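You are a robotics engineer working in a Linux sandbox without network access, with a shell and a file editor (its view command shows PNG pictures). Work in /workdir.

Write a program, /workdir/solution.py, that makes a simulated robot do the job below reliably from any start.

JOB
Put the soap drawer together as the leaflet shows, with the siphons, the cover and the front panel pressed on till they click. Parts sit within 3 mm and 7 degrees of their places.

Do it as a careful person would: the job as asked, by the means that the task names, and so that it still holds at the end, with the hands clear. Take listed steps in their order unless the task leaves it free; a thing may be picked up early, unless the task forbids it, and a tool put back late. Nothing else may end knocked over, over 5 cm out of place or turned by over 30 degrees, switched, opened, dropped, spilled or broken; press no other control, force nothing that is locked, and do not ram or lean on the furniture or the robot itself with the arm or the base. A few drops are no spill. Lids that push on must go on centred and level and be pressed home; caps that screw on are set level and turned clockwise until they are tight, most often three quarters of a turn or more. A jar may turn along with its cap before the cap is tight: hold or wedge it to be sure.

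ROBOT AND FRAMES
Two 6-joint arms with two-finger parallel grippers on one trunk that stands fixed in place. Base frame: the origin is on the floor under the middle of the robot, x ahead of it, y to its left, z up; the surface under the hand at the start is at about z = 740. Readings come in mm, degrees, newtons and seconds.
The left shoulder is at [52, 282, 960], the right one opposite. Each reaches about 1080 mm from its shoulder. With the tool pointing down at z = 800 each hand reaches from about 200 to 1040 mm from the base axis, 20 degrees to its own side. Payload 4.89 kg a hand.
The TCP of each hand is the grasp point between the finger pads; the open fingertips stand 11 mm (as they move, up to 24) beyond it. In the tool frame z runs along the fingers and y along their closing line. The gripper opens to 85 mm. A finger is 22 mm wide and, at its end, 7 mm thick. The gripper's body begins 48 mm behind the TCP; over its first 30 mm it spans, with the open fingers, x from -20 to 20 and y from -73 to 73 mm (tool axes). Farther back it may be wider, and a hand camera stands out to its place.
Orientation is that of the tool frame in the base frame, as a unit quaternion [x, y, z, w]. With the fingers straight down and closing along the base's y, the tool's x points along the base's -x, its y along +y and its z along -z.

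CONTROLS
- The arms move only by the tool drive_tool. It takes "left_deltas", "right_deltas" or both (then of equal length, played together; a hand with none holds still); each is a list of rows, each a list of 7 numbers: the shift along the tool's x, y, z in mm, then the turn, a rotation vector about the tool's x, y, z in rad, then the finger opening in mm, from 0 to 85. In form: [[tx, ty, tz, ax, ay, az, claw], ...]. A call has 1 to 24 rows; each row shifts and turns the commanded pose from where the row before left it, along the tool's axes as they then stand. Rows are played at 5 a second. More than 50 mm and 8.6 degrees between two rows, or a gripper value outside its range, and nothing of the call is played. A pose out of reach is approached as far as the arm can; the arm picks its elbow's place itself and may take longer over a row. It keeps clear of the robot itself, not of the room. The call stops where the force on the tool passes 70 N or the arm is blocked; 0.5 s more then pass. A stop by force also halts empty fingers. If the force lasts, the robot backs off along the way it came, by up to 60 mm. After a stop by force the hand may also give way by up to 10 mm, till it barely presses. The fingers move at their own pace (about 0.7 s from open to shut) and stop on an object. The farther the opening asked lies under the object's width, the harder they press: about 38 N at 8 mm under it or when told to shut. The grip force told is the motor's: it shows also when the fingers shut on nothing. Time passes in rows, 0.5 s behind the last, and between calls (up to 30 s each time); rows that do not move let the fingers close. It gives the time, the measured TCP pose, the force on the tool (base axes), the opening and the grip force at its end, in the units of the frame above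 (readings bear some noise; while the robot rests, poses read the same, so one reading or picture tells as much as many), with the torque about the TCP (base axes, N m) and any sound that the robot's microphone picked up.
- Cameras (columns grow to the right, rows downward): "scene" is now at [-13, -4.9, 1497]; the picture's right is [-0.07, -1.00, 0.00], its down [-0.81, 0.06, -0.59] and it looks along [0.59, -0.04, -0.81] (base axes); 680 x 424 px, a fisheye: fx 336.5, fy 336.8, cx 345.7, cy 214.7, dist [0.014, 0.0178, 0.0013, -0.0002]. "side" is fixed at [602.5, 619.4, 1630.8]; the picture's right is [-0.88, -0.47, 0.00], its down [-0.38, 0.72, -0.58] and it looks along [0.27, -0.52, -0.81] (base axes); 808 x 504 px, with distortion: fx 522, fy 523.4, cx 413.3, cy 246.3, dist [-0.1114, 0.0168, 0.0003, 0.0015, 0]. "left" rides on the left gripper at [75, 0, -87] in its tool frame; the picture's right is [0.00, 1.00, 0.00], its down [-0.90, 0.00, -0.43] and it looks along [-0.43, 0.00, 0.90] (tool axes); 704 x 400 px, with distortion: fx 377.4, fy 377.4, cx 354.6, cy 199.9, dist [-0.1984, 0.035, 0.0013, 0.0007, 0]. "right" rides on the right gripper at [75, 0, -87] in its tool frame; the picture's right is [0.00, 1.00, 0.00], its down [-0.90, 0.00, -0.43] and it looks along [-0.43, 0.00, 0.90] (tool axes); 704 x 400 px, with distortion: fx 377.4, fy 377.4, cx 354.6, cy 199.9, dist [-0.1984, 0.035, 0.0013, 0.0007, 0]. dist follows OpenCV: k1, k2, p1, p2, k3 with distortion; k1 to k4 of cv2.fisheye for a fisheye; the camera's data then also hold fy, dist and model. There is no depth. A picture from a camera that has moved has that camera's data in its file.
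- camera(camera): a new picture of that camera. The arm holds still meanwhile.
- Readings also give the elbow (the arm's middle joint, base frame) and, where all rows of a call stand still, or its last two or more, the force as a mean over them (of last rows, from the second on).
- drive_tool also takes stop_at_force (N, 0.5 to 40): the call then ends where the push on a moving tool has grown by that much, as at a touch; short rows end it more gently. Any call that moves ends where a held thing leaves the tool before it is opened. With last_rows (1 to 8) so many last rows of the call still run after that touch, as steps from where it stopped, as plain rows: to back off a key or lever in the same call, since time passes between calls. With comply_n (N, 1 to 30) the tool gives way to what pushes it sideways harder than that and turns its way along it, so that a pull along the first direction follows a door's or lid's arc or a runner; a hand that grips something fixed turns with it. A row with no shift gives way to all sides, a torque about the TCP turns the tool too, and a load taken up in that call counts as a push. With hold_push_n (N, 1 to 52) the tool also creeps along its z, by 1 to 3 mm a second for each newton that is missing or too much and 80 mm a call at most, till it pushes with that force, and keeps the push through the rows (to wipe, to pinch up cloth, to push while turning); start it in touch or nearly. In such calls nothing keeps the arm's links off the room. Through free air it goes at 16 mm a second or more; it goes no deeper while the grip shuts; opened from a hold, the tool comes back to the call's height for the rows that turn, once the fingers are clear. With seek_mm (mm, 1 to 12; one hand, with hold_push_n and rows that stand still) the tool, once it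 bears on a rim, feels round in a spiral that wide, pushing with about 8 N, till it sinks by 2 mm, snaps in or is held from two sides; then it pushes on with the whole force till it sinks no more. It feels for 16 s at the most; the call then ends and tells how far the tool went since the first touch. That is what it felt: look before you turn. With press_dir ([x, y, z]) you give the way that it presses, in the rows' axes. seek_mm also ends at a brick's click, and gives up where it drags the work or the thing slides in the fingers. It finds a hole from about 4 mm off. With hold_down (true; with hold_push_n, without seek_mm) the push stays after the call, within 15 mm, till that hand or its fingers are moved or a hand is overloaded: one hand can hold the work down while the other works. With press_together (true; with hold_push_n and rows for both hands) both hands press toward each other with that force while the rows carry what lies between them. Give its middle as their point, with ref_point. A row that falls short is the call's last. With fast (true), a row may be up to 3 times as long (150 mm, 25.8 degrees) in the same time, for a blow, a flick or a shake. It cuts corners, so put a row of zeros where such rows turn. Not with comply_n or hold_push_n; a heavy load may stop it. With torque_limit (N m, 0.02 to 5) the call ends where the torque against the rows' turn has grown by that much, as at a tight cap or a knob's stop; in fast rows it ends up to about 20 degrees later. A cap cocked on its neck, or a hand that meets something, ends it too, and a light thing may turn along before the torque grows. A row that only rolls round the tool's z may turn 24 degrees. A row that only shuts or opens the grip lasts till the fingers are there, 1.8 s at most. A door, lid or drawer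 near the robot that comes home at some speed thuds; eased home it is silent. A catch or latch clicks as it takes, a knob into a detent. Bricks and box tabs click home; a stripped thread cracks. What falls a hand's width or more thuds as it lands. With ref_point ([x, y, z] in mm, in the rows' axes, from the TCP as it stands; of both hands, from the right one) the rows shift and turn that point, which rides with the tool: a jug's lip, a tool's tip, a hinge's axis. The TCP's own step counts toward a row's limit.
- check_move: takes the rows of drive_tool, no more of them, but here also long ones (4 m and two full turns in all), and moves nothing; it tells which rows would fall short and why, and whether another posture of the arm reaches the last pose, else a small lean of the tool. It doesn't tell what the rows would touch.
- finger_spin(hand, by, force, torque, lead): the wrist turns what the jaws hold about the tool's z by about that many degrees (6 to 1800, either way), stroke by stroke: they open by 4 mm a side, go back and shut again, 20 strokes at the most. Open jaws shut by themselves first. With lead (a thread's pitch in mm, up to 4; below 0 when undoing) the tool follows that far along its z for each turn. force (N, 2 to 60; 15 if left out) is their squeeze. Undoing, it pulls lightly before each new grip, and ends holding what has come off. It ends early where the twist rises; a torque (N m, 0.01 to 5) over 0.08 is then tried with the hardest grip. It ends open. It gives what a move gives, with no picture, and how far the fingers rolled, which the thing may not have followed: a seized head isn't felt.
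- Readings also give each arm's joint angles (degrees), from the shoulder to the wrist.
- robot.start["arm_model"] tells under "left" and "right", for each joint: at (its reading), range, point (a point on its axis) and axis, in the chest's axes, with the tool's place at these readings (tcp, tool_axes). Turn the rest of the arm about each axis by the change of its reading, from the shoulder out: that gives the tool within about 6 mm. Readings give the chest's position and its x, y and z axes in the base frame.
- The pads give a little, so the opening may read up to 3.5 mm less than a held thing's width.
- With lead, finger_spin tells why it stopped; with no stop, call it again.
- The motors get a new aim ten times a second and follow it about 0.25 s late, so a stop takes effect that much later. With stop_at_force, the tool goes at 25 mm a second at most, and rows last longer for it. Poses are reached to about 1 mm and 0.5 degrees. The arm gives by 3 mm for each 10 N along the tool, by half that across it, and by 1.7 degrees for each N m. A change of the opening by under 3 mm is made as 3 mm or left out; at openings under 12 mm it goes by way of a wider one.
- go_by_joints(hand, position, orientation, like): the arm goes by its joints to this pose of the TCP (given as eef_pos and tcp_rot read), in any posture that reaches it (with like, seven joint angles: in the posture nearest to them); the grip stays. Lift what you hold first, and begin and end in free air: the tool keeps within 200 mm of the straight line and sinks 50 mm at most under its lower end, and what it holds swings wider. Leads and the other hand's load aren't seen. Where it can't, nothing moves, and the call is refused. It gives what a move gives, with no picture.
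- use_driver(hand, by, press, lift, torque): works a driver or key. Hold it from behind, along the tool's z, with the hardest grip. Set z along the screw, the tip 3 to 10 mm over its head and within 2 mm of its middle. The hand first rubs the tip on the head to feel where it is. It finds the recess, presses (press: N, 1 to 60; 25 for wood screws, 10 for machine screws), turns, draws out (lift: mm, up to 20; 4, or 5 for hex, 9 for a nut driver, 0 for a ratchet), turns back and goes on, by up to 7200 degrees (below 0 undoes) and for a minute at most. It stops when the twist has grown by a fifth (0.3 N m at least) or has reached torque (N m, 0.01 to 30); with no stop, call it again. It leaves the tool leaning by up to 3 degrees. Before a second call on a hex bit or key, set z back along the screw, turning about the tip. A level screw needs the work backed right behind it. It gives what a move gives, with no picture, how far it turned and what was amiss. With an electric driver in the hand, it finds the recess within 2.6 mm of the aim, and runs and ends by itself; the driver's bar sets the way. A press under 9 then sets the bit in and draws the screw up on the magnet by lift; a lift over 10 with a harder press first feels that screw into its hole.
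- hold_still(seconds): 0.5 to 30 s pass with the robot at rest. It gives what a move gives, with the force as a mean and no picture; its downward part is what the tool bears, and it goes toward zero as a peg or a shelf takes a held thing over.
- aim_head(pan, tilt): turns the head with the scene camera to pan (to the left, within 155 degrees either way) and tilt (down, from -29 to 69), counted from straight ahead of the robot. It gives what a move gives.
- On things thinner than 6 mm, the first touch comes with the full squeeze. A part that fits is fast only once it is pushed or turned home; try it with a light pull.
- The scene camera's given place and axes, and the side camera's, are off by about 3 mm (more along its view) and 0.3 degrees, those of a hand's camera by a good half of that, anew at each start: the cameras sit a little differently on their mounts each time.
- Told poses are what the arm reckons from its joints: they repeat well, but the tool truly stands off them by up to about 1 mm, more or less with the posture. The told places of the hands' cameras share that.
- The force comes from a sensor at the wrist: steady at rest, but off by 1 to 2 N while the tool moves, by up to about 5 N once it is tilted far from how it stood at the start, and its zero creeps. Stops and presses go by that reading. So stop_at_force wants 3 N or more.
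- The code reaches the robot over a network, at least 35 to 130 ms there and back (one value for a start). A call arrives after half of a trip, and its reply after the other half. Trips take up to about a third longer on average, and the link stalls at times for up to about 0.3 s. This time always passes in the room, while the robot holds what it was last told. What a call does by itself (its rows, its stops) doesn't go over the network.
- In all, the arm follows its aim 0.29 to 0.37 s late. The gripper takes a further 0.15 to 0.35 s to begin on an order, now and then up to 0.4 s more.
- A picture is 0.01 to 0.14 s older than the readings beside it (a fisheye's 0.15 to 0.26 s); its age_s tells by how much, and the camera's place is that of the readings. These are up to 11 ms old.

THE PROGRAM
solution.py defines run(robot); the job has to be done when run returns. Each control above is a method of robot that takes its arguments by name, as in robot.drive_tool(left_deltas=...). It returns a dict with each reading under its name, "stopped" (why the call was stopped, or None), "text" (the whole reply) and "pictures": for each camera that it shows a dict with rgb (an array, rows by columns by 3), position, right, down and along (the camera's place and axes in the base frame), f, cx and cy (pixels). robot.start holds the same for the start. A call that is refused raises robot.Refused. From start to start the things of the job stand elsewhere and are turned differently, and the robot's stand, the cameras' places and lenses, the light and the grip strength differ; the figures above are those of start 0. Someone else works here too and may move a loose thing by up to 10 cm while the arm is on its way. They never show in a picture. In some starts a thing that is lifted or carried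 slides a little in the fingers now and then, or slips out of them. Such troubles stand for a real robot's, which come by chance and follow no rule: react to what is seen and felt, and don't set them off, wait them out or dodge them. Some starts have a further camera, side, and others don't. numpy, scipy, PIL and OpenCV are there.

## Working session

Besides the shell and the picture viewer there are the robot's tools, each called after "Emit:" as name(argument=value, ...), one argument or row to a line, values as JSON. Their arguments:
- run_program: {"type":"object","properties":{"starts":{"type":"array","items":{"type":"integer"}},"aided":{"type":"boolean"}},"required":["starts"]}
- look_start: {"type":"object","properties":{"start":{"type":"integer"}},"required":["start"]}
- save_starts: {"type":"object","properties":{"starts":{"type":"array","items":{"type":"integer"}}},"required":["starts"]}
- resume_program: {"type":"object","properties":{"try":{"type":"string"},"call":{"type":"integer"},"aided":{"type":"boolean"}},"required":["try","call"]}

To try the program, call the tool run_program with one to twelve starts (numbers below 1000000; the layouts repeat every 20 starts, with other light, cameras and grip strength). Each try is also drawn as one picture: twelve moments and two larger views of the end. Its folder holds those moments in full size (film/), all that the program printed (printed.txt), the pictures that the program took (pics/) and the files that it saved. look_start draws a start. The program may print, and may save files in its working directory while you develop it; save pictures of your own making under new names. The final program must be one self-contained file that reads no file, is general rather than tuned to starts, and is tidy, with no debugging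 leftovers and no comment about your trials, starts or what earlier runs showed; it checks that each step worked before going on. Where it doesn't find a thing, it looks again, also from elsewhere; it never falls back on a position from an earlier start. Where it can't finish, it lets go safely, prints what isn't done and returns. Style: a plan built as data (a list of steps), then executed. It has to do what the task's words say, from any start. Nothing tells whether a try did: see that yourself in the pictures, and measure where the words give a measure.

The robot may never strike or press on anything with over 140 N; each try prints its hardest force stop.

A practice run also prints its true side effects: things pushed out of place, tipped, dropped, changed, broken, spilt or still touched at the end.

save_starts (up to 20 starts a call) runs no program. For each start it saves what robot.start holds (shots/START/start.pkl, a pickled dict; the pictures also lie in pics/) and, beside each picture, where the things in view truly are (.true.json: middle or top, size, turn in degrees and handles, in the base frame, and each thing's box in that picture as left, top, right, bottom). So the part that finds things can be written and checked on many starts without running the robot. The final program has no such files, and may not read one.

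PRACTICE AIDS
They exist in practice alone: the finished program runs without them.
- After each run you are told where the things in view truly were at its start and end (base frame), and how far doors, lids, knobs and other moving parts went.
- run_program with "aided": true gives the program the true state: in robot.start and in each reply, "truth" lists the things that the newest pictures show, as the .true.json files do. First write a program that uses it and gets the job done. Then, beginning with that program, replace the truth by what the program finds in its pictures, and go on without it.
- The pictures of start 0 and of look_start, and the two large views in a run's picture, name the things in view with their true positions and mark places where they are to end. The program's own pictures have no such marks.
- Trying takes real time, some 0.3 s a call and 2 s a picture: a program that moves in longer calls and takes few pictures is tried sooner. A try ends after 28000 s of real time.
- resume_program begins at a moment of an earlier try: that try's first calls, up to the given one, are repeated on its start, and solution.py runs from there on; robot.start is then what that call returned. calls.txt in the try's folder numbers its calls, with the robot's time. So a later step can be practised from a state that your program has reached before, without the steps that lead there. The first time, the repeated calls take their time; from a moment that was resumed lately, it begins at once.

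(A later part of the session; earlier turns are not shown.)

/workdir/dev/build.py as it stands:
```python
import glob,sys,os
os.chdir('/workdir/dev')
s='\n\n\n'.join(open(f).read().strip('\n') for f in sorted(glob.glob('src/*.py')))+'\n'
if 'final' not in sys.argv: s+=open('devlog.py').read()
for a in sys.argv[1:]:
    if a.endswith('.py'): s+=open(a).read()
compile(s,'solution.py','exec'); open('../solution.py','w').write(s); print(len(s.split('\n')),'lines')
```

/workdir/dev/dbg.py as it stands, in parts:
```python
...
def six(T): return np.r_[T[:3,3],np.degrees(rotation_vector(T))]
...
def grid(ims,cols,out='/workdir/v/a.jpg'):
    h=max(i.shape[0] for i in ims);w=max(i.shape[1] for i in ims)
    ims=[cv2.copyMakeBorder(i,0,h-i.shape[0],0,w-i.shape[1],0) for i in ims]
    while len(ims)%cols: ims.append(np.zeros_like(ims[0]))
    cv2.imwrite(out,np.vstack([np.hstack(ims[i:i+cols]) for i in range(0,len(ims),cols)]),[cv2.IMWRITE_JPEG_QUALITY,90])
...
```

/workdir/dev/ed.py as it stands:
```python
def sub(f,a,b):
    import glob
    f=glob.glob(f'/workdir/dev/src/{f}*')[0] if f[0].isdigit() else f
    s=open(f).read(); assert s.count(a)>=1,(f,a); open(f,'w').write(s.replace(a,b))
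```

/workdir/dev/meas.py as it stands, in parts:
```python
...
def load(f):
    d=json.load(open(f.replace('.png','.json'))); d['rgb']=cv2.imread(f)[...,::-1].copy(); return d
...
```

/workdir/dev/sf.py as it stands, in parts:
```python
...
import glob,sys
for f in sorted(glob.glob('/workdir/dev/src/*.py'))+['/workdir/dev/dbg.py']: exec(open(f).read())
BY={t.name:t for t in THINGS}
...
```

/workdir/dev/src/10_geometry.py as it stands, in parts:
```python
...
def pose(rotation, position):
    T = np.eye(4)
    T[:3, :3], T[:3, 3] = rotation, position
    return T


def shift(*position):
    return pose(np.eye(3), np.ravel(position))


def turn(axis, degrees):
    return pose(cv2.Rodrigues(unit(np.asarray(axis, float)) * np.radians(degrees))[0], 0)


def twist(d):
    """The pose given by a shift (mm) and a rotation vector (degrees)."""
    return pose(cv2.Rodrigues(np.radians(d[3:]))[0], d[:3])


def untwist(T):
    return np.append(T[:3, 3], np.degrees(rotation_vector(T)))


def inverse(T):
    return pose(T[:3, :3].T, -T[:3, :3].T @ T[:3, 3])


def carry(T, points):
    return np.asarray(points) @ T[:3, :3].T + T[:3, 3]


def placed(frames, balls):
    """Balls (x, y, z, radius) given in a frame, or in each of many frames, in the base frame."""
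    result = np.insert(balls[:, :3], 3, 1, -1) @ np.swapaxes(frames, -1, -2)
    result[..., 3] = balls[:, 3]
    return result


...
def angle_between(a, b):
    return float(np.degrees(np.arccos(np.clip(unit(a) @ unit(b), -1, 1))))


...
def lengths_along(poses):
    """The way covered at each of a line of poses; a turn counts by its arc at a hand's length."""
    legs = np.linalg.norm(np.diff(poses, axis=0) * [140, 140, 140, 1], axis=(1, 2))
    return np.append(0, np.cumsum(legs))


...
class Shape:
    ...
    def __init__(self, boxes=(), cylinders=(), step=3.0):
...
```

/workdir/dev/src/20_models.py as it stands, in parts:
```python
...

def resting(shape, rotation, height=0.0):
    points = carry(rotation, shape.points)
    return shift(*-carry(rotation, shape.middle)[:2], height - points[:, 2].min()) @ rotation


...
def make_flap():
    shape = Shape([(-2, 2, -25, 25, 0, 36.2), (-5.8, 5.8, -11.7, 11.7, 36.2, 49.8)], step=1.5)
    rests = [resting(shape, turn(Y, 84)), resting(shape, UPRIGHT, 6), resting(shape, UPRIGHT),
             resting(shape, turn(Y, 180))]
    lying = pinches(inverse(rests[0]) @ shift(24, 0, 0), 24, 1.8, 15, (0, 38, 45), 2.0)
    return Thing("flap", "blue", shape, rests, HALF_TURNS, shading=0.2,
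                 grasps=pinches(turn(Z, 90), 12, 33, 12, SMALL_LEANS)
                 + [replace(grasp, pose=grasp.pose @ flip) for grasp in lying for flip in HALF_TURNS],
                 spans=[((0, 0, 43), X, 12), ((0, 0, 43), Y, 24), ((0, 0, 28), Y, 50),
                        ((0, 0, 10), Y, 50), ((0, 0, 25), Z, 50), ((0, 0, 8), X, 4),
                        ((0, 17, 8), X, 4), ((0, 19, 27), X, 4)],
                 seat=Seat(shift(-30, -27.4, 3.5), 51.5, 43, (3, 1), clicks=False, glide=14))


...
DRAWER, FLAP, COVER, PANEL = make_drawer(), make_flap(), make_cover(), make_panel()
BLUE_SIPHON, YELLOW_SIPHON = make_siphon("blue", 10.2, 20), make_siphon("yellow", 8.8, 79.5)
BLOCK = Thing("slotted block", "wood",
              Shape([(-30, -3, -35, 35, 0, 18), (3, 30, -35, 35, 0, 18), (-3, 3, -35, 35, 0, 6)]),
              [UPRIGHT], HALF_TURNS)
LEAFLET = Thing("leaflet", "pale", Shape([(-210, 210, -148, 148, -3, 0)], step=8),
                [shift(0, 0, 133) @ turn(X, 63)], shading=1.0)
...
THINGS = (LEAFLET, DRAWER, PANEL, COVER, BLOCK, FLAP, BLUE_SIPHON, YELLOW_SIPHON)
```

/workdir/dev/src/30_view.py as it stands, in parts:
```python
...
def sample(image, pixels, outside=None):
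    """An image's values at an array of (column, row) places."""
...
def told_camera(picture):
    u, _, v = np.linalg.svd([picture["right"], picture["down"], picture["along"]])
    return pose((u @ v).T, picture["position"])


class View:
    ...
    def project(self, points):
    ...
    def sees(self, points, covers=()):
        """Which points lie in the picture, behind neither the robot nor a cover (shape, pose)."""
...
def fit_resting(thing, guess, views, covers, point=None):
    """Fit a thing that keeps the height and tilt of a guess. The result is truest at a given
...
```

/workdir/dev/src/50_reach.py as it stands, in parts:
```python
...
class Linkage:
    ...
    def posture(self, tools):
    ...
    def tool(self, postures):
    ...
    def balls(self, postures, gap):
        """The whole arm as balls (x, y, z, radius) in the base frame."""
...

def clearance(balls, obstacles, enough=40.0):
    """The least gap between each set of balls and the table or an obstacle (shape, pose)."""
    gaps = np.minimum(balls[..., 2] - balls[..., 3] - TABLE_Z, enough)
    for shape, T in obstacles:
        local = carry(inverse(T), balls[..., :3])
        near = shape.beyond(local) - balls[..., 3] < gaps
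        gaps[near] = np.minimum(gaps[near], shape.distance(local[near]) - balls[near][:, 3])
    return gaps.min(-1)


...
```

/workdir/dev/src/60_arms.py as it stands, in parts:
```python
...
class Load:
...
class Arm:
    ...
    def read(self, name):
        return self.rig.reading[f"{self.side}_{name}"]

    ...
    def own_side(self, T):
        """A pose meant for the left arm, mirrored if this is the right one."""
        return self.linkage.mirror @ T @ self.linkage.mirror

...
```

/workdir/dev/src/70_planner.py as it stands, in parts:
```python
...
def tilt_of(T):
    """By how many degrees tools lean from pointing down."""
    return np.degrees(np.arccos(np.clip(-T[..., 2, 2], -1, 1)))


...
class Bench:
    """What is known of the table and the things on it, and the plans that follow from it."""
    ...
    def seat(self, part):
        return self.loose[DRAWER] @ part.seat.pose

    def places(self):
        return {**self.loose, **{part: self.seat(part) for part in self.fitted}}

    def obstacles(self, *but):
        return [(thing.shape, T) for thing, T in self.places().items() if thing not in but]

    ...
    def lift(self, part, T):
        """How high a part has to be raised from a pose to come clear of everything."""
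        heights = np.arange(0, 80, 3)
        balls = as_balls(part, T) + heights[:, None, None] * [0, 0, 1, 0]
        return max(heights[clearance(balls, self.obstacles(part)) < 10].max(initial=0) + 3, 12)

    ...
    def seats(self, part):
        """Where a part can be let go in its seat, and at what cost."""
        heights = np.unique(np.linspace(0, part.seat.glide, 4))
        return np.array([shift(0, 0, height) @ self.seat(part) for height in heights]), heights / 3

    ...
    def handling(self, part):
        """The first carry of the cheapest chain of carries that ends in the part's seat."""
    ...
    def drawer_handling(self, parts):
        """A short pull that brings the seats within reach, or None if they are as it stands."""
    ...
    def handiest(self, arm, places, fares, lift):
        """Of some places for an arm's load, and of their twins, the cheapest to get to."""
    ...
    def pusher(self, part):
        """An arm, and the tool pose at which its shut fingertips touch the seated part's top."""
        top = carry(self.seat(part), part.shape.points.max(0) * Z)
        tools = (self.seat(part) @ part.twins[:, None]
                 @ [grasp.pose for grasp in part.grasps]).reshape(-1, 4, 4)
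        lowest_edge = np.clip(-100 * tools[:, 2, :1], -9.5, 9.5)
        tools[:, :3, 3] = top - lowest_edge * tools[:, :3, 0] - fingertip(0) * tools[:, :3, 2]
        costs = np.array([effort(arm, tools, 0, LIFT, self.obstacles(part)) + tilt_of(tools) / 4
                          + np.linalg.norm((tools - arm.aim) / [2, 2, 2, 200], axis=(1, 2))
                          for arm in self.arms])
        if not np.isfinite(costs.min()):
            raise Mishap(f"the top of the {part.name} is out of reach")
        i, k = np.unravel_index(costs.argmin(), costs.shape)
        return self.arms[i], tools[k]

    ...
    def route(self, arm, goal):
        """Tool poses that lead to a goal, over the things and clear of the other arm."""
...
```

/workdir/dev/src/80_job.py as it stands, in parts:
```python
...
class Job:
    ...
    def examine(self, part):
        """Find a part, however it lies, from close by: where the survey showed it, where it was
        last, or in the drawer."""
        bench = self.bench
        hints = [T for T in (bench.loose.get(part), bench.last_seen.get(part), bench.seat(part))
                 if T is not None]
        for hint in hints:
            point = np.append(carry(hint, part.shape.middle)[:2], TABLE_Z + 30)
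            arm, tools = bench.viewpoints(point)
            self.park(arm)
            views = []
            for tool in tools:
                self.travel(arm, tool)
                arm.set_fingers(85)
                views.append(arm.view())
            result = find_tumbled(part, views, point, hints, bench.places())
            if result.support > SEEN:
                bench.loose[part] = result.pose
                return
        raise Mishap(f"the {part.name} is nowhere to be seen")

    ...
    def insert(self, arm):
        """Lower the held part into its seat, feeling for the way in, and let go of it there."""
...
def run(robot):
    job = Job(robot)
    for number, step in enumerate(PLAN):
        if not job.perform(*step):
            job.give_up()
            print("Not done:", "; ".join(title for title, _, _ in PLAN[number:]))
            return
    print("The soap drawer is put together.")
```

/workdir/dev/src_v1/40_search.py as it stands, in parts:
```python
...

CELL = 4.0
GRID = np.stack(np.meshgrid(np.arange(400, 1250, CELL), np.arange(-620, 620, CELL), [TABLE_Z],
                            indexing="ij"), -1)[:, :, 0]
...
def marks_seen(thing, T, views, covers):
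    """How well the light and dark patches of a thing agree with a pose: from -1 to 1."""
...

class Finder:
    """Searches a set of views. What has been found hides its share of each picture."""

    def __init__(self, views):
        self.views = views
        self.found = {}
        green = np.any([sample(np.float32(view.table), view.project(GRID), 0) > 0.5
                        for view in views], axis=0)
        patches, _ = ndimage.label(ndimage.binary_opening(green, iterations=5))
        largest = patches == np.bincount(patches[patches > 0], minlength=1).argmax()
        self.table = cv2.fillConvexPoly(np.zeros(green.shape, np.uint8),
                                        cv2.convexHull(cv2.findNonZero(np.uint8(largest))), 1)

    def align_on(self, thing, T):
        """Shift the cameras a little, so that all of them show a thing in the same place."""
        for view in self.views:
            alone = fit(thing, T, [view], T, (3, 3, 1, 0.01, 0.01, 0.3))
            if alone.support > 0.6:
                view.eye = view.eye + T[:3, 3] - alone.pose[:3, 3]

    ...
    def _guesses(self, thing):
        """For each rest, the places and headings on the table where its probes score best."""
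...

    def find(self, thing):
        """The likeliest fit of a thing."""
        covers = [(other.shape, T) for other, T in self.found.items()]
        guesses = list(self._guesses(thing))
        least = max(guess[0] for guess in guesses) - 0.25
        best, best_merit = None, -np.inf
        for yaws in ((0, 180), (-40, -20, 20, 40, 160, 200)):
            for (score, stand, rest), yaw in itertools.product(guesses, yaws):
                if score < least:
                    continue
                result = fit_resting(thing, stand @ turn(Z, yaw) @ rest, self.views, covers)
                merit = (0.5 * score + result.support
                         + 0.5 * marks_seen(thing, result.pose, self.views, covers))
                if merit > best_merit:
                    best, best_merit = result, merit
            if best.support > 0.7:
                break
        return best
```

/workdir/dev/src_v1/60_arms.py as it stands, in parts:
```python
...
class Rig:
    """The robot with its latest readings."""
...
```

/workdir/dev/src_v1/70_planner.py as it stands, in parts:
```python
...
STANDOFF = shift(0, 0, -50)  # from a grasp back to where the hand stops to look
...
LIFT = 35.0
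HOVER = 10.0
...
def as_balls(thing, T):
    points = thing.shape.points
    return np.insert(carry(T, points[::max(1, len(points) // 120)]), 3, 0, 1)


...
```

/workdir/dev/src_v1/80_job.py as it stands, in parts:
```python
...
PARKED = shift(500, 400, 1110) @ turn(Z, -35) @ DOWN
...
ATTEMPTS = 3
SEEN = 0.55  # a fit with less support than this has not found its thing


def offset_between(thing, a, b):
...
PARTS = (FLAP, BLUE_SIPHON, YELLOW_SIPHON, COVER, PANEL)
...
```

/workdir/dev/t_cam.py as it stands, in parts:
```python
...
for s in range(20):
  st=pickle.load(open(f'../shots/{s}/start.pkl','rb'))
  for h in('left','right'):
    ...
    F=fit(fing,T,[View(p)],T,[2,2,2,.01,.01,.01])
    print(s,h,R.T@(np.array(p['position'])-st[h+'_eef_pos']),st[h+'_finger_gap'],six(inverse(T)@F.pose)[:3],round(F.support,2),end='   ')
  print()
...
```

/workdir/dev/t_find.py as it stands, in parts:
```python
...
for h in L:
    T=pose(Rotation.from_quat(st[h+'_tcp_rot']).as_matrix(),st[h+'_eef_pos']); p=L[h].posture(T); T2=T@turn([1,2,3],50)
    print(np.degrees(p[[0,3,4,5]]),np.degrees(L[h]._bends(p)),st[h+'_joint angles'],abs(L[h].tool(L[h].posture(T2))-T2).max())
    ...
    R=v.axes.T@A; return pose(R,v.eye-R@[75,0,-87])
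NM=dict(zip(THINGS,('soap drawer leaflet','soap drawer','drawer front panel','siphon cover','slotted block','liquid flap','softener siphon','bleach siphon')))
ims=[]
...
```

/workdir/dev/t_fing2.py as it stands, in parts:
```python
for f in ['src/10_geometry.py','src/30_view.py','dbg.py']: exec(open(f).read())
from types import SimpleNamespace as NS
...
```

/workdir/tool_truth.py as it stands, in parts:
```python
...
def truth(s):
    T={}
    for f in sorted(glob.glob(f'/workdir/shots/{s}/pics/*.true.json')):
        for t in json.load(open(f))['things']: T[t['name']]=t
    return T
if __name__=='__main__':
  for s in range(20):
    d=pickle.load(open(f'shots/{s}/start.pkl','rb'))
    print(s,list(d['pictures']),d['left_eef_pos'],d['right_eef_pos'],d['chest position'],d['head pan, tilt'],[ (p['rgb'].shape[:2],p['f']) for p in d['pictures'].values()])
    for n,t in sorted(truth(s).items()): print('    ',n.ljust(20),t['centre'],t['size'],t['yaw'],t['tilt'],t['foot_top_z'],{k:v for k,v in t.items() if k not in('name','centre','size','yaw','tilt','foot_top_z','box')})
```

```bash
cd /workdir/dev && python3 - <<'EOF'
from ed import sub
sub('20','51.5, 43, (3, 1)','51.5, 49, (3, 1)')
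sub('20','''def resting(shape''','''def as_balls(thing, T, radius=0.0):
    points = thing.shape.points
    return np.insert(carry(T, points[::max(1, len(points) // 120)]), 3, radius, 1)


def resting(shape''')
s=open('src/50_reach.py').read()
i=s.index('def clearance'); tail=s[i:]; open('src/50_reach.py','w').write(s[:i].rstrip('\n')+'\n')
open('src/10_geometry.py','a').write('')
g=open('src/10_geometry.py').read().rstrip('\n')+'\n\n\n'+tail; open('src/10_geometry.py','w').write(g)
sub('40','''CELL = 4.0
''','''SEEN = 0.55  # a fit with less support than this has not found its thing
CELL = 4.0
''')
sub('40','''class Finder:''','''def is_gone(thing, T, view, covers):
    """Whether a picture shows the place of a thing, but nothing of its colour there."""
    points = carry(T, 0.7 * thing.shape.points + 0.3 * thing.shape.middle)
    seen = view.sees(points, covers)
    return (seen.mean() > 0.8
            and sample(view.classes[thing.colour], view.project(points[seen])).mean() < 0.1)


class Finder:''')
sub('40','''    def __init__(self, views):
        self.views = views
        self.found = {}
        green = np.any([sample(np.float32(view.table), view.project(GRID), 0) > 0.5
                        for view in views], axis=0)''','''    def __init__(self, views, found=()):
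        self.views, self.found = views, dict(found)

    @property
    def covers(self):
        return [(thing.shape, T) for thing, T in self.found.items()]

    @functools.cached_property
    def table(self):
        green = np.any([sample(np.float32(view.table), view.project(GRID), 0) > 0.5
                        for view in self.views], axis=0)''')
sub('40','''        self.table = cv2.fillConvexPoly(np.zeros(green.shape, np.uint8),
                                        cv2.convexHull''','''        return cv2.fillConvexPoly(np.zeros(green.shape, np.uint8),
                                  cv2.convexHull''')
sub('40','def align_on','def _align_on')
s=open('src/40_search.py').read()
s=s[:s.index('    def find(self, thing):')]+'''    def _merit(self, thing, result, score):
        overlap = max(-clearance(as_balls(thing, result.pose), self.covers) - 3, 0)
        return (result.support + 0.5 * score - 0.05 * overlap
                + 0.5 * marks_seen(thing, result.pose, self.views, self.covers))

    def find_resting(self, thing):
        """The likeliest fit of a thing that rests on the table."""
        guesses, tried = list(self._guesses(thing)), []
        least = max(guess[0] for guess in guesses) - 0.25
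        for yaws in ((0, 180), (-40, -20, 20, 40, 160, 200)):
            for (score, stand, rest), yaw in itertools.product(guesses, yaws):
                if score >= least:
                    result = fit_resting(thing, stand @ turn(Z, yaw) @ rest, self.views, self.covers)
                    tried.append((self._merit(thing, result, score), result))
            best = max(tried, key=lambda each: each[0])[1]
            if best.support > 0.7:
                break
        return best

    def survey(self, known, fitted):
        """The poses of all loose things; first come those that are still where they were."""
        kept = {thing: fit_resting(thing, T, self.views, [(other.shape, known[other])
                                                          for other in known if other is not thing])
                for thing, T in known.items()}
        kept = {thing: result for thing, result in kept.items() if result.support > 0.65}
        for thing in sorted(THINGS, key=lambda thing: thing not in kept):
            if thing not in fitted:
                result = kept.get(thing) or self.find_resting(thing)
                if result.support > SEEN:
                    self.found[thing] = result.pose
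            if thing is DRAWER and DRAWER in self.found:
                self._align_on(DRAWER, result.pose)
                self.found.update({part: result.pose @ part.seat.pose for part in fitted})
        return {thing: T for thing, T in self.found.items() if thing not in fitted}

    def find_tumbled(self, thing, point, hints):
        tried = [fit(thing, T, self.views, shift(carry(T, thing.shape.middle)), (4, 4, 4, 5, 5, 5), self.covers) for T in hints]
        return max(tried, key=lambda result: result.support)
'''
open('src/40_search.py','w').write(s)
sub('80','''            result = find_tumbled(part, views, point, hints, bench.places())
''','''            result = Finder(views, bench.places()).find_tumbled(part, point, hints)
''')
sub('80','''(bench.loose.get(part), bench.last_seen''','''(bench.loose.pop(part, None), bench.last_seen''')
EOF
cat > devlog.py <<'EOF'


# ---- development logging (not part of the final program) ----
import time as _time, pickle as _pickle
_LOG = open('log.txt', 'w'); _REC = []; _EX = []
np.set_printoptions(precision=1, suppress=True, linewidth=250)
def _log(*a): print(*a, file=_LOG, flush=True)
_six = untwist
_S = dict(n=0, job=None, last=None, quiet=0, truth={})
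def _wrap(cls, name, after=None, before=None):
    f = getattr(cls, name)
    def g(self, *a, **k):
        if before: before(self, *a, **k)
        r = f(self, *a, **k)
        if after: after(self, r, *a, **k)
        return r
    setattr(cls, name, g)
def _call(self, r, control, **k):
    _S['n'] += 1
    for t in r.get('truth') or (): _S['truth'][t['name']] = t
    if control != 'drive_tool': return
    h = 'left' if 'left_deltas' in k else 'right'
    extra = [l for l in r['text'].split('\n') if not l.startswith(('left_', 'right_', 'time_s', 'chest', 'head pan', 'stopped', 'left j', 'right j', 'truth'))]
    o = {a: b for a, b in k.items() if 'deltas' not in a and a != 'press_dir'}
    arm = self.arms[h == 'right']
    _log(f"  #{_S['n']} t{r['time_s']} {h[0]} rows{len(k[h + '_deltas'])}", *o.items(), r[h + '_eef_pos'], 'F', r[h + '_force'], 'gap', r[h + '_finger_gap'], 'off %.1f' % np.abs(untwist(inverse(arm.aim) @ arm.tool)).max(), (r['stopped'] or '')[:110], *[e[:200] for e in extra])
_wrap(Rig, 'call', _call)
def _view(self, v, name, *a): v.tag = (_S['n'], name); v.balls = np.vstack([a.balls() for a in self.arms])
_wrap(Rig, 'view', _view)
def _vd(v): return dict(tag=v.tag, eye=v.eye, axes=v.axes, balls=v.balls, hue=v.table_hue)
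_fit0 = fit
def fit(thing, guess, views, frame, doubt, covers=(), reaches=(14, 6, 4, 4)):
    r = _fit0(thing, guess, views, frame, doubt, covers, reaches)
    if len(views) == 1:
        v = views[0]
        _log(f"    fit#{_S['n']} {thing.name} u{r.support:.2f} d", _six(inverse(frame) @ r.pose @ inverse(guess) @ frame), 'at', carry(r.pose, thing.shape.middle))
        if hasattr(v, 'tag'):
            nm = {id(t.shape): t.name for t in THINGS}
            _REC.append(dict(**_vd(v), thing=thing.name, guess=guess, frame=frame, doubt=doubt, covers=[(nm.get(id(s)), T) for s, T in covers], reaches=reaches, pose=r.pose, support=r.support))
    return r
_NM = dict(zip(THINGS, ('soap drawer leaflet', 'soap drawer', 'drawer front panel', 'siphon cover', 'slotted block', 'liquid flap', 'softener siphon', 'bleach siphon')))
def _found(kind, r, t):
    tr = _S['truth'].get(_NM[t]); m = carry(r.pose, t.shape.middle)
    _log(f'  {kind}#{_S["n"]}', t.name, f'u{r.support:.2f}', m, 'tilt %.0f' % angle_between(r.pose[:3, 2], Z), *(('err %.0f' % np.linalg.norm(m - tr['centre']), 'true', tr['centre'], tr['tilt']) if tr else ()))
_wrap(Finder, 'find_resting', lambda s, r, t: _found('find', r, t))
def _ex(s, t, point, hints): _EX.append(dict(views=[_vd(v) for v in s.views], thing=t.name, point=point, hints=hints, found={k.name: T for k, T in s.found.items()}, truth=_S['truth'].get(_NM[t])))
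_wrap(Finder, 'find_tumbled', lambda s, r, t, *a: _found('TUMBLED', r, t), _ex)
def _h(s, r, p):
    _log('HANDLING', getattr(p, 'name', 'drawer'), r and (r.arm.side, r.grasp.width, r.grasp.spare, 'lean %.0f' % tilt_of(r.grasp.pose), 'cost %.1f' % r.grasp.cost, r.station is not None and _six(r.station)))
_wrap(Bench, 'handling', _h); _wrap(Bench, 'drawer_handling', _h)
def _lu(s, r, arm, *a): _S['last'] = r; _log('  line_up goal', r[:3, 3], 'tool', arm.tool[:3, 3], 'aim', arm.aim[:3, 3])
_wrap(Job, 'line_up', _lu)
_wrap(Bench, 'pusher', lambda s, r, p: _log('  pusher', p.name, r[0].side, r[1][:3, 3], 'tilt %.0f' % tilt_of(r[1])))
_wrap(Job, 'push_home', lambda s, r, p: _log('PUSHED', p.name, r))
_wrap(Job, 'let_go', before=lambda s, arm, place: _log('  let_go', arm.load.thing.name, 'in drawer', _six(inverse(s.bench.loose[DRAWER]) @ arm.tool @ arm.load.pose) if DRAWER in s.bench.loose else ''))
_wrap(Mishap, '__init__', before=lambda s, *a: _log(f'MISHAP#{_S["n"]}', *a))
_run0 = run
def run(robot):
    t0 = _time.process_time()
    try: _run0(robot)
    finally:
        _pickle.dump(_REC, open('fits.pkl', 'wb')); _pickle.dump(_EX, open('ex.pkl', 'wb')); _log('cpu', _time.process_time() - t0)
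EOF
cat > t_plan.py <<'EOF'
import glob,time,sys
for f in sorted(glob.glob('src/*.py'))+['dbg.py']: exec(open(f).read())
from tool_truth import truth
from types import SimpleNamespace as NS
def world(s):
    tr=truth(s); W={}
    def put(th,n,rest,dy=0):
        t=tr[n]; W[th]=shift(*t['centre'][:2],740)@turn(Z,t['yaw']+dy)@th.rests[rest]
    put(DRAWER,'soap drawer',0); W[DRAWER]=W[DRAWER]@shift(-4,0,0); put(FLAP,'liquid flap',1); put(BLOCK,'liquid flap',0); put(COVER,'siphon cover',0)
    put(BLUE_SIPHON,'softener siphon',int(tr['softener siphon']['tilt']>45),180); put(YELLOW_SIPHON,'bleach siphon',int(tr['bleach siphon']['tilt']>45),180)
    ly=tr['drawer front panel']['tilt']>45; put(PANEL,'drawer front panel',3*ly,180*ly)
    W[LEAFLET]=pickle.load(open(f'world{s}.pkl','rb'))[0]['leaflet']
    return W
def setup(s):
    rig=Rig(NS(start=pickle.load(open(f'../shots/{s}/start.pkl','rb')))); b=Bench(rig.arms); b.loose=world(s); b.table=pickle.load(open(f'world{s}.pkl','rb'))[1]
    for a in rig.arms: a.mount=inverse(a.tool)@told_camera(rig.reading['pictures'][a.side])
    return rig,b
def jump(a,T,gap=None):
    a.aim=T; a.rig.reading[a.side+'_eef_pos']=T[:3,3]; a.rig.reading[a.side+'_tcp_rot']=Rotation.from_matrix(T[:3,:3]).as_quat()
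    if gap is not None: a.rig.reading[a.side+'_finger_gap']=gap
TR=[]
def trav(b,a,T):
    if lengths_along([a.aim,T])[-1]<3: return 99
    r=np.array([a.aim,*b.route(a,T)]); fine=np.array([p@twist(untwist(inverse(p)@q)*t) for p,q in zip(r,r[1:]) for t in (0,.33,.66)])
    B=a.linkage.balls(a.linkage.posture(fine),a.gap)
    if a.load: B=np.hstack([B,placed(fine,as_balls(a.load.thing,a.load.pose))]); TR.append(fine@a.load.pose)
    jump(a,T); return clearance(B,b.obstacles()).min()
def park(b,*but):
    for a in b.arms:
        if a not in but: trav(b,a,a.own_side(PARKED))
def do(b,p):
      for i in range(6):
        h=b.handling(p); a=h.arm; g=h.grasp; print(f'{a.side[0]}{g.width:.0f}{"*"*(g.spare<10)}/{tilt_of(g.pose):.0f}/{tilt_of(b.loose[p]@g.pose):.0f}:{g.cost:.0f}',end='')
        park(b,a); jump(a,a.aim,min(85,g.width+g.spare)); c0=trav(b,a,b.loose[p]@g.pose@STANDOFF); jump(a,shift(0,0,b.lift(p,b.loose[p]))@b.loose[p]@g.pose,g.width); del b.loose[p]; a.load=Load(p,inverse(g.pose),g,g.width)
        up=12 if h.station is not None else p.seat.entry+HOVER
        pl=b.handiest(a,*(b.seats(p) if h.station is None else (h.station[None],np.zeros(1))),max(up,LIFT))
        c=trav(b,a,shift(0,0,up)@pl@g.pose); a.load=None; b.loose[p]=pl; jump(a,pl@g.pose@STANDOFF)
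        print(f'({c0:.0f},{c:.0f})' if c<5 or c0<10 else '',end=' ')
        if h.station is None: a2,T=b.pusher(p); assert a2 is a; return True
        if not any(abs(r[2,:3]@h.station[2,:3]-1)<1e-6 for r in p.rests): print('TIP%.0f'%angle_between(pl[2,:3],p.rests[0][2,:3]),end=' '); return True
if __name__=='__main__':
 ims=[]
 for s in map(int,sys.argv[1:]):
  rig,b=setup(s); t0=time.time(); TR.clear(); park(b)
  im=cv2.resize(b.table*40+150,None,fx=2,fy=2)[...,None].repeat(3,2); px=lambda P:np.int32((P-GRID[0,0])[...,1::-1]/2)
  for t,T in b.loose.items():
      for u in px(carry(T,t.shape.points)): cv2.circle(im,tuple(map(int,u)),0,(0,0,0))
  print(s,end=' ')
  h=b.drawer_handling(PARTS)
  if h: print('DR',six(inverse(b.loose[DRAWER])@h.station)[[0,1,5]].round(),end=' '); b.loose[DRAWER]=h.station
  for p in PARTS:
    print('|',end='')
    try: do(b,p)
    except Mishap as e:
        print('FAIL',e,end='')
        for a in b.arms: a.load=None
    b.loose.pop(p,None); b.fitted.append(p)
  print(' %.0fs'%(time.time()-t0))
  for t in TR:
      for T in t: cv2.circle(im,tuple(map(int,px(T[:3,3]))),1,(255,0,0) if T[2,3]<790 else (0,0,255))
  ims.append(im[:400,30:-30])
 grid(ims,4,f'../v/p{sys.argv[1]}.jpg')
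EOF
export OMP_NUM_THREADS=1 OPENBLAS_NUM_THREADS=1; (python3 t_plan.py 0 1 2 3 4 5 6 7 8 9 > /tmp/a.txt 2>&1 & python3 t_plan.py 10 11 12 13 14 15 16 17 18 19 > /tmp/b.txt 2>&1; wait); cat /tmp/a.txt /tmp/b.txt | cut -c1-260
```

```text
0 |l12/8/8:3 |l14/60/18:11 l14/0/0:2 |l14/60/15:11 l14/0/0:2 |r14/8/8:2 Traceback (most recent call last):
  File "/workdir/dev/t_plan.py", line 53, in <module>
    try: do(b,p)
         ~~^^^^^
  File "/workdir/dev/t_plan.py", line 39, in do
    if h.station is None: a2,T=b.pusher(p); assert a2 is a; return True
                                                   ^^^^^^^
AssertionError
10 |l12/0/0:0 |l14/45/33:9 l14/0/0:2 |l14/38/37:9 l14/0/0:2 |r14/0/0:1 |r72/90/45:19 r24/45/45:10(9,12) r24/0/0:2(9,7)  18s
11 |l12/0/0:0 |r14/45/33:9 r14/0/0:2 |l14/8/8:4 Traceback (most recent call last):
  File "/workdir/dev/t_plan.py", line 53, in <module>
    try: do(b,p)
         ~~^^^^^
  File "/workdir/dev/t_plan.py", line 39, in do
    if h.station is None: a2,T=b.pusher(p); assert a2 is a; return True
                                                   ^^^^^^^
AssertionError
```

```bash
cd /workdir/dev && python3 - <<'EOF'
from ed import sub
sub('70','[2, 2, 2, 200]','[1, 1, 1, 50]')
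sub('t_plan.py','assert a2 is a;','print("" if a2 is a else "P2",end="");')
EOF
export OMP_NUM_THREADS=1 OPENBLAS_NUM_THREADS=1; (python3 t_plan.py 0 1 2 3 4 5 6 7 8 9 > /tmp/a.txt 2>&1 & python3 t_plan.py 10 11 12 13 14 15 16 17 18 19 > /tmp/b.txt 2>&1; wait); cat /tmp/a.txt /tmp/b.txt | cut -c1-260
```

```text
0 |l12/8/8:3 |l14/60/18:11 l14/0/0:2 |l14/60/15:11 l14/0/0:2 |r14/8/8:2 |r72/90/45:19 r24/45/45:10(9,12) r24/0/0:2(9,7)  19s
1 |l12/0/0:0 |l14/52/26:10 l14/0/0:2 |l14/76/1:12 l14/38/37:9 l14/0/0:2 |r14/0/0:1 |r24/0/0:2  21s
2 |l12/0/0:1 |l14/45/33:9 r14/0/0:2 |r14/38/37:9 r14/0/0:2 |r14/0/0:1 |r24/0/0:2  15s
3 |l12/0/0:0 |r14/52/26:10 r14/0/0:2 |r14/38/37:9 l14/0/0:2 |r14/0/0:1 |r24/0/0:2  15s
4 |l12/8/8:1 |l14/38/40:9 l14/0/0:2 |l14/38/37:9 l14/0/0:2 |r14/0/0:1 |r24/0/0:2  14s
5 |l12/0/0:0 |l14/38/40:9 l14/0/0:2 |l14/0/0:2 |l14/0/0:1 |l24/0/0:2  9s
6 |l12/0/0:0 |l14/52/26:10 l14/0/0:2 |l14/0/0:2 |r14/0/0:1 |r24/0/0:2  9s
7 |l12/0/0:0 |r14/0/0:2 |l14/38/37:9 l14/0/0:2 |r14/0/0:1 |r24/0/0:2  9s
8 |r12/0/0:0 |l14/0/0:2 |l14/38/37:10 l14/8/8:3 |r14/0/0:1 |r72/90/45:25 r24/30/60:16  12s
9 |r12/0/0:0 |r14/0/0:2 |l14/38/37:9 r14/0/0:2 |r14/0/0:1 |r24/0/0:2  9s
10 |l12/0/0:0 |l14/45/33:9 l14/0/0:2 |l14/38/37:9 l14/0/0:2 |r14/0/0:1 |r72/90/45:19 r24/45/45:10(9,12) r24/0/0:2(9,7)  19s
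11 |l12/0/0:0 |r14/45/33:9 r14/0/0:2 |l14/8/8:4 |r14/8/8:2 |r24/0/0:2  9s
12 |l12/0/0:0 |l14/45/33:9 r14/0/0:2 |l14/52/23:9 l14/0/0:2 |r14/0/0:1 |l24/0/0:2  15s
13 |l12/0/0:0 |l14/45/33:9 l14/0/0:2 |l14/38/37:9 l14/0/0:2 |r14/0/0:1 |l24/0/0:2  15s
14 |l12/0/0:0 |l14/45/33:9 l14/0/0:2 |l14/60/15:10 l14/0/0:2 |r14/0/0:1 |r72/90/45:19 r24/45/45:11(9,12) l24/0/0:3  21s
15 |l12/8/8:1 |l14/45/33:9 r14/0/0:2 |l14/8/8:3 |r14/8/8:2 |r24/0/0:2  9s
16 |l12/0/0:0 |l14/0/0:2 |l14/0/0:2 |r14/0/0:1 |r72/90/45:19 r24/45/45:10(9,12) r24/0/0:2(9,7)  8s
17 |l12/0/0:0 |l14/45/33:10 l14/0/0:2 |l14/45/30:10 l14/8/8:3 |r14/8/8:3 |l72/90/45:19 r24/45/45:10(7,12) r24/0/0:2(9,7)  19s
18 |l12/0/0:0 |l14/0/0:2 |l14/0/0:2 |r14/0/0:1 |r72/90/45:19 r24/45/45:10(8,12) r24/0/0:2(9,8)  7s
19 |l12/0/0:0 |l14/0/0:2 |l14/45/30:9 l14/0/0:2 |l14/0/0:1 |l72/90/45:19 r24/45/45:10(9,12) l24/0/0:2  13s
```

View /workdir/v/p0.jpg

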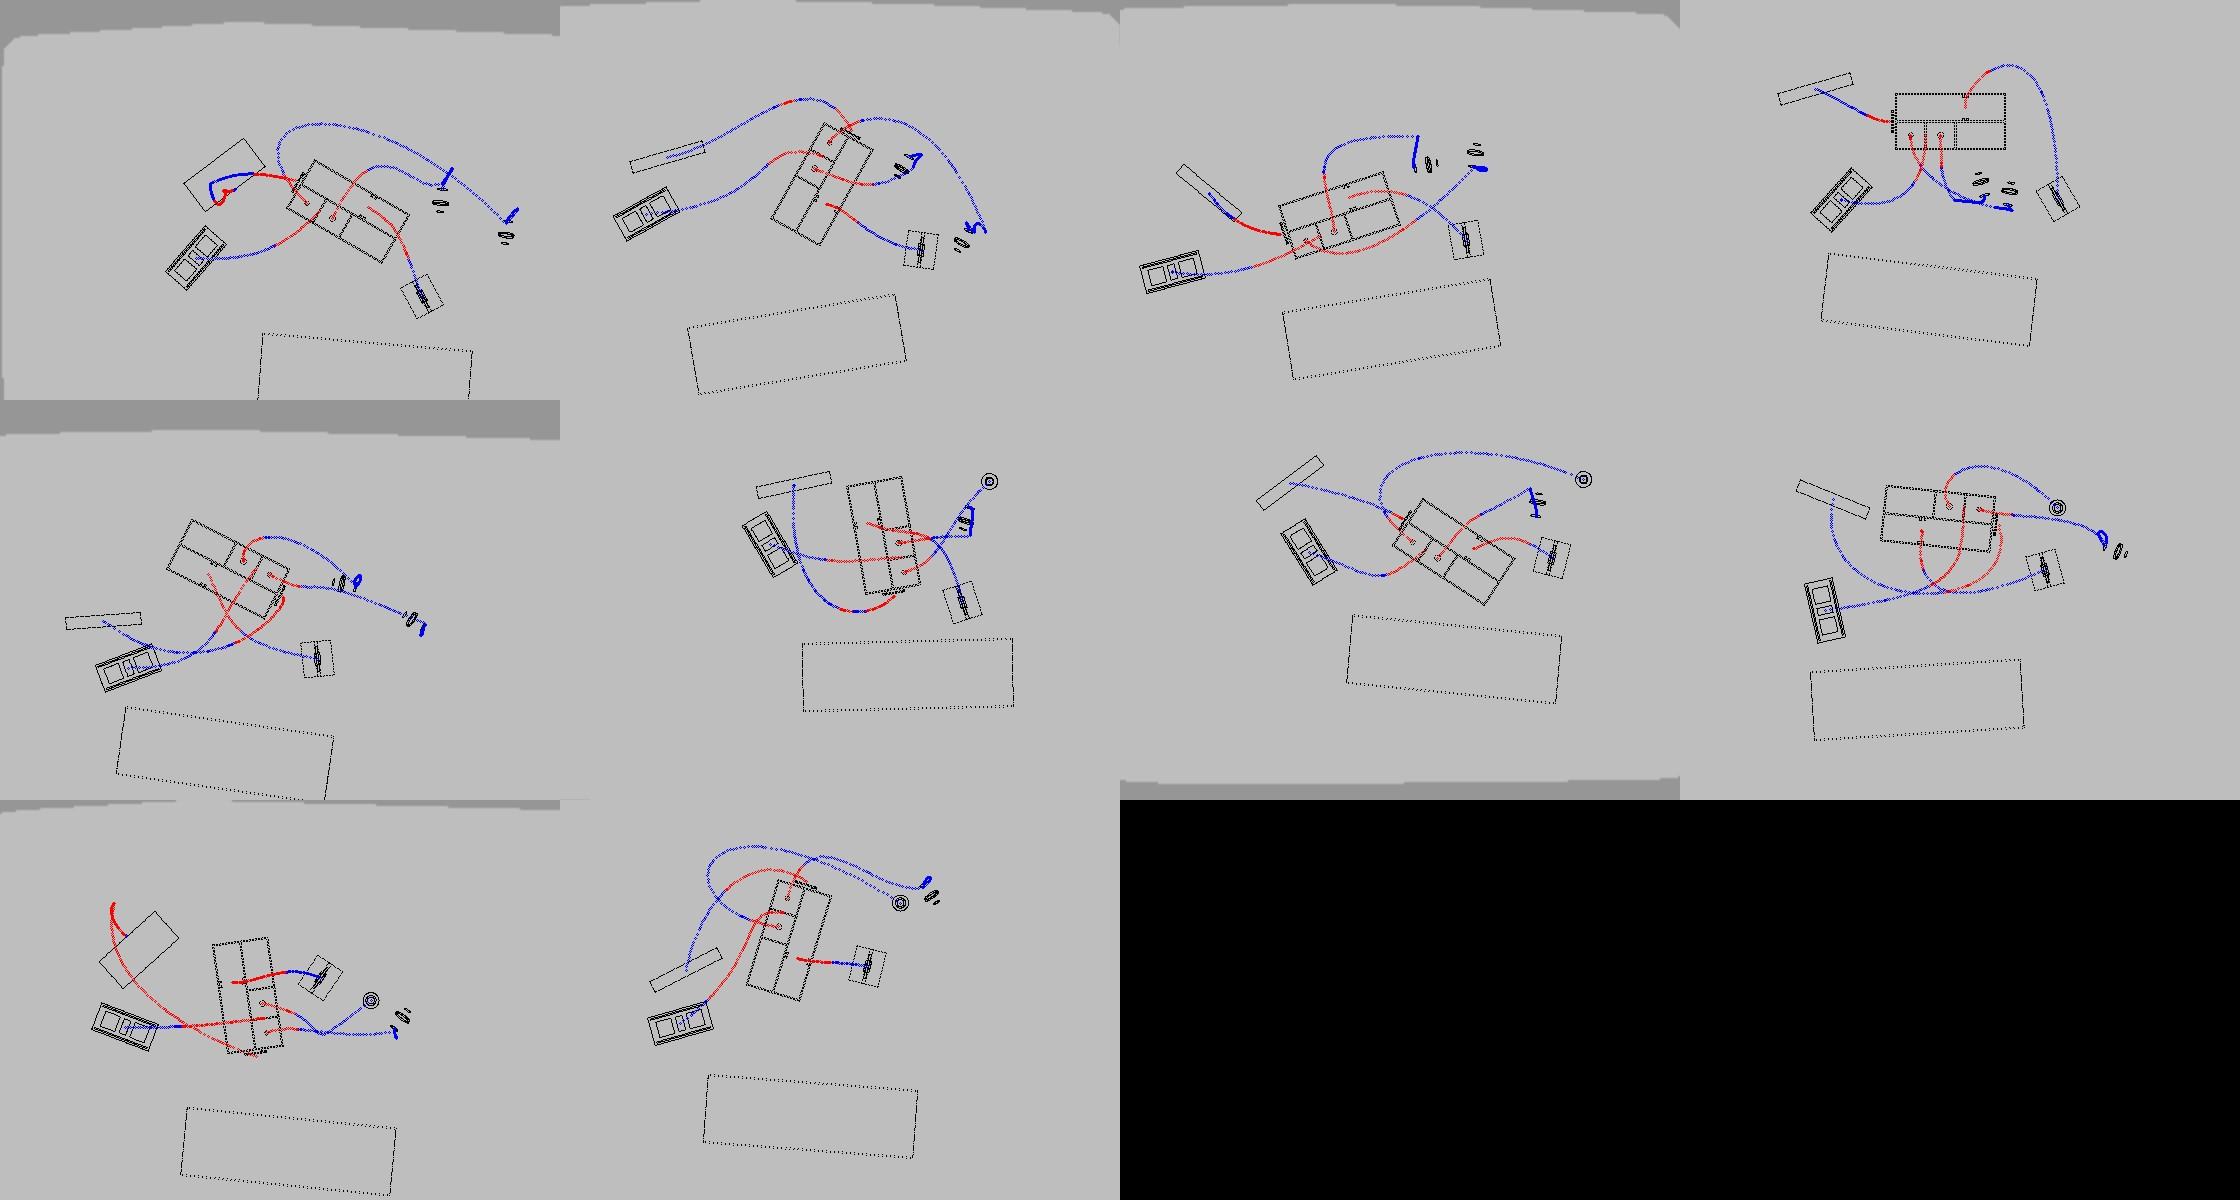

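```bash
cd /workdir && python3 dev/build.py
```

```text
1622 lines
```

Emit:
run_program(
  starts=[40,46,49],
)

```text
start 40: the program ran to its end; ended at 572 s after 289 calls; force stops 0; side effects: none; picture: runs/012_start40/film.png
truly, at the start (base frame, mm): soap drawer middle [821.0, 133.0, 767.0], turned -120.0 degrees; liquid flap middle [993.0, 284.0, 771.0], turned -62.0 degrees; softener siphon middle [801.0, 322.0, 755.0], turned 174.0 degrees; bleach siphon middle [865.0, 453.0, 754.0], turned 171.0 degrees; siphon cover middle [916.0, -168.0, 751.0], turned 139.0 degrees; drawer front panel middle [750.0, -111.0, 752.0], turned -143.0 degrees
truly, at the end (base frame, mm): soap drawer middle [825.0, 132.0, 767.0], turned -119.0 degrees; liquid flap middle [818.0, 175.0, 769.0], turned -119.0 degrees; softener siphon middle [841.0, 105.0, 770.0], turned 91.0 degrees; bleach siphon middle [812.0, 54.0, 770.0], turned 92.0 degrees; siphon cover middle [826.0, 80.0, 801.0], turned 61.0 degrees; drawer front panel middle [767.0, 29.0, 776.0], turned -120.0 degrees
press the cover on over the siphons: the cover is not where it was
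press the front panel down its rail: the front panel has moved
press the front panel down its rail: the right hand fell short
The soap drawer is put together.

start 46: the program ran to its end; ended at 2610 s after 1423 calls; force stops 0; side effects: none; picture: runs/012_start46/film.png
truly, at the start (base frame, mm): soap drawer middle [702.0, 104.0, 767.0], turned -123.0 degrees; liquid flap middle [716.0, 304.0, 771.0], turned -104.0 degrees; softener siphon middle [610.0, 275.0, 755.0], turned -8.0 degrees; bleach siphon middle [559.0, 367.0, 763.0], turned -90.0 degrees; siphon cover middle [704.0, -182.0, 751.0], turned 32.0 degrees; drawer front panel middle [566.0, -220.0, 776.0], turned -143.0 degrees; slotted block middle [716.0, 304.0, 749.0], turned -104.0 degrees
truly, at the end (base frame, mm): soap drawer middle [671.0, 56.0, 767.0], turned -123.0 degrees; liquid flap middle [704.0, -332.0, 745.0], turned 179.0 degrees; softener siphon middle [626.0, 308.0, 755.0], turned 68.0 degrees; bleach siphon middle [559.0, 367.0, 763.0], turned -90.0 degrees; siphon cover middle [704.0, -182.0, 751.0], turned 32.0 degrees; drawer front panel middle [566.0, -220.0, 776.0], turned -143.0 degrees; slotted block middle [716.0, 304.0, 749.0], turned -104.0 degrees
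slide the flap down between its ribs: the flap has slipped out of the fingers
slide the flap down between its ribs: the flap has shifted in the fingers
slide the flap down between its ribs: the flap does not get home
slide the flap down between its ribs: the flap has slipped out of the fingers
slide the flap down between its ribs: the flap does not get home
slide the flap down between its ribs: the flap has slipped out of the fingers
slide the flap down between its ribs: the flap does not get home
slide the flap down between its ribs: the flap does not get home
slide the flap down between its ribs: the flap does not get home
slide the flap down between its ribs: the flap has slipped out of the fingers
slide the flap down between its ribs: the flap does not get home
slide the flap down between its ribs: the flap does not get home
slide the flap down between its ribs: the flap has slipped out of the fingers
slide the flap down between its ribs: the flap does not get home
Not done: slide the flap down between its ribs; press the blue siphon onto its post; press the yellow siphon onto its post; press the cover on over the siphons; press the front panel down its rail; take the hands away

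start 49: the program ran to its end; ended at 298 s after 147 calls; force stops 0; side effects: none; picture: runs/012_start49/film.png
truly, at the start (base frame, mm): soap drawer middle [677.0, -101.0, 767.0], turned 163.0 degrees; liquid flap middle [733.0, 56.0, 771.0], turned -104.0 degrees; softener siphon middle [606.0, 121.0, 763.0], turned -102.0 degrees; bleach siphon middle [587.0, 181.0, 754.0], turned -145.0 degrees; siphon cover middle [848.0, -319.0, 751.0], turned -74.0 degrees; drawer front panel middle [740.0, -308.0, 776.0], turned -153.0 degrees; slotted block middle [733.0, 56.0, 749.0], turned -104.0 degrees
truly, at the end (base frame, mm): soap drawer middle [678.0, -99.0, 767.0], turned 163.0 degrees; liquid flap middle [718.0, -84.0, 769.0], turned -17.0 degrees; softener siphon middle [655.0, -121.0, 770.0], turned -114.0 degrees; bleach siphon middle [599.0, -103.0, 770.0], turned 40.0 degrees; siphon cover middle [627.0, -112.0, 801.0], turned -17.0 degrees; drawer front panel middle [565.0, -65.0, 776.0], turned 163.0 degrees
The soap drawer is put together.
```

```bash
cd /workdir/dev && grep -E "MISHAP|HANDLING|TUMBLED|PUSHED|pusher|cpu" ../runs/012_start40/log.txt | cut -c1-140; echo; grep -E "MISHAP|HANDLING|TUMBLED|PUSHED|find#" ../runs/012_start46/log.txt | sed -n 9,34p | cut -c1-150; grep -c MISHAP ../runs/012_start46/log.txt; tail -1 ../runs/012_start46/log.txt
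```

```text
HANDLING drawer None
HANDLING flap ('left', 12, 12.0, 'lean 15', 'cost 3.2', False)
  pusher flap left [815.2 175.8 817.5] tilt 0
PUSHED flap True
HANDLING blue siphon ('left', 14, 12.0, 'lean 60', 'cost 10.6', array([768., 324., 740.,   0.,   0.,   0.]))
HANDLING blue siphon ('left', 14, 12.0, 'lean 0', 'cost 1.8', False)
HANDLING yellow siphon ('left', 14, 12.0, 'lean 60', 'cost 11.2', array([848., 452., 740.,   0.,   0., 120.]))
HANDLING yellow siphon ('left', 14, 12.0, 'lean 0', 'cost 1.8', False)
HANDLING cover ('right', 14, 12.0, 'lean 8', 'cost 1.9', False)
MISHAP#118 the cover is not where it was
  TUMBLED#148 cover u0.88 [ 932.9 -254.9  753.6] tilt 0
HANDLING cover ('right', 14, 12.0, 'lean 8', 'cost 2.2', False)
HANDLING front panel ('right', 72, 12.0, 'lean 90', 'cost 18.7', array([ 770. ,  -92.8,  815. ,  -29.6, -110.4,  110.4]))
HANDLING front panel ('right', 23.6, 12.0, 'lean 45', 'cost 10.3', array([ 752., -124.,  740.,    0.,    0.,   30.]))
MISHAP#197 the front panel has moved
MISHAP#214 the right hand fell short
  TUMBLED#242 front panel u0.84 [ 752.7 -123.7  817.4] tilt 90
HANDLING front panel ('right', 23.6, 12.0, 'lean 55', 'cost 10.7', array([ 752., -124.,  740.,    0.,    0.,   30.]))
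HANDLING front panel ('right', 23.6, 12.0, 'lean 8', 'cost 2.5', False)
cpu 61.826436247000004

HANDLING drawer None
HANDLING flap ('left', 12, 12.0, 'lean 0', 'cost 0.2', False)
MISHAP#25 the flap has slipped out of the fingers
  find#40 drawer u0.87 [669.4  55.2 767.5] tilt 0
  find#40 flap u0.81 [559.3 296.  744.6] tilt 84
  find#40 blue siphon u0.99 [624.  308.  754.8] tilt 78
  TUMBLED#54 flap u0.85 [561.  296.2 743.7] tilt 83
HANDLING flap ('left', 24, 12.0, 'lean 84', 'cost 38.8', array([554. , 185.6, 742.5, -17.9,  76.2,  20.1]))
HANDLING flap ('right', 24, 12.0, 'lean 84', 'cost 37.2', array([ 681.8, -342. ,  742.5,  -17.4,   76.3,   19.4]))
HANDLING flap ('right', 24, 12.0, 'lean 84', 'cost 36.9', array([ 681.9, -342.1,  742.5,  -17.6,   76.3,   19.6]))
HANDLING flap ('right', 24, 12.0, 'lean 84', 'cost 37.1', array([ 681.8, -342. ,  742.5,  -17.4,   76.3,   19.4]))
HANDLING flap ('right', 24, 12.0, 'lean 84', 'cost 36.9', array([ 681.7, -341.7,  742.5,  -16.8,   76.4,   18.7]))
MISHAP#133 the flap has shifted in the fingers
  TUMBLED#168 flap u0.79 [ 704.9 -332.6  744.6] tilt 83
HANDLING flap ('right', 24, 12.0, 'lean 84', 'cost 39.1', array([ 681.4, -342. ,  742. ,  -17.3,   81.2,   19.5]))
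HANDLING flap ('right', 24, 12.0, 'lean 84', 'cost 38.1', array([ 681.4, -342. ,  742. ,  -17.3,   81.2,   19.5]))
HANDLING flap ('right', 24, 12.0, 'lean 84', 'cost 37.9', array([ 681.4, -342. ,  742. ,  -17.2,   81.2,   19.4]))
HANDLING flap ('right', 24, 12.0, 'lean 84', 'cost 37.8', array([ 681.4, -342. ,  742. ,  -17.3,   81.2,   19.5]))
HANDLING flap ('right', 24, 12.0, 'lean 84', 'cost 37.9', array([ 681.7, -342.2,  742.5,  -18. ,   78.3,   19.2]))
HANDLING flap ('right', 24, 12.0, 'lean 84', 'cost 37.7', array([ 728. , -337.3,  742.2, -110.1,   12.5,  130.2]))
MISHAP#261 the flap does not get home
  TUMBLED#290 flap u0.76 [ 705.  -332.1  744.9] tilt 83
HANDLING flap ('right', 24, 12.0, 'lean 84', 'cost 38.5', array([ 760. , -337.8,  742. , -112.2,   13.3,  126.6]))
HANDLING flap ('right', 24, 12.0, 'lean 84', 'cost 39.7', array([ 776.1, -337.7,  742. , -112.4,   13. ,  126.8]))
HANDLING flap ('right', 24, 12.0, 'lean 84', 'cost 39.7', array([ 808.1, -337.4,  742. , -112.7,   12.4,  127.2]))
HANDLING flap ('right', 24, 12.0, 'lean 84', 'cost 39.4', array([ 824.2, -337.1,  742. , -113.1,   11.7,  127.7]))
14
cpu 323.065519824
```

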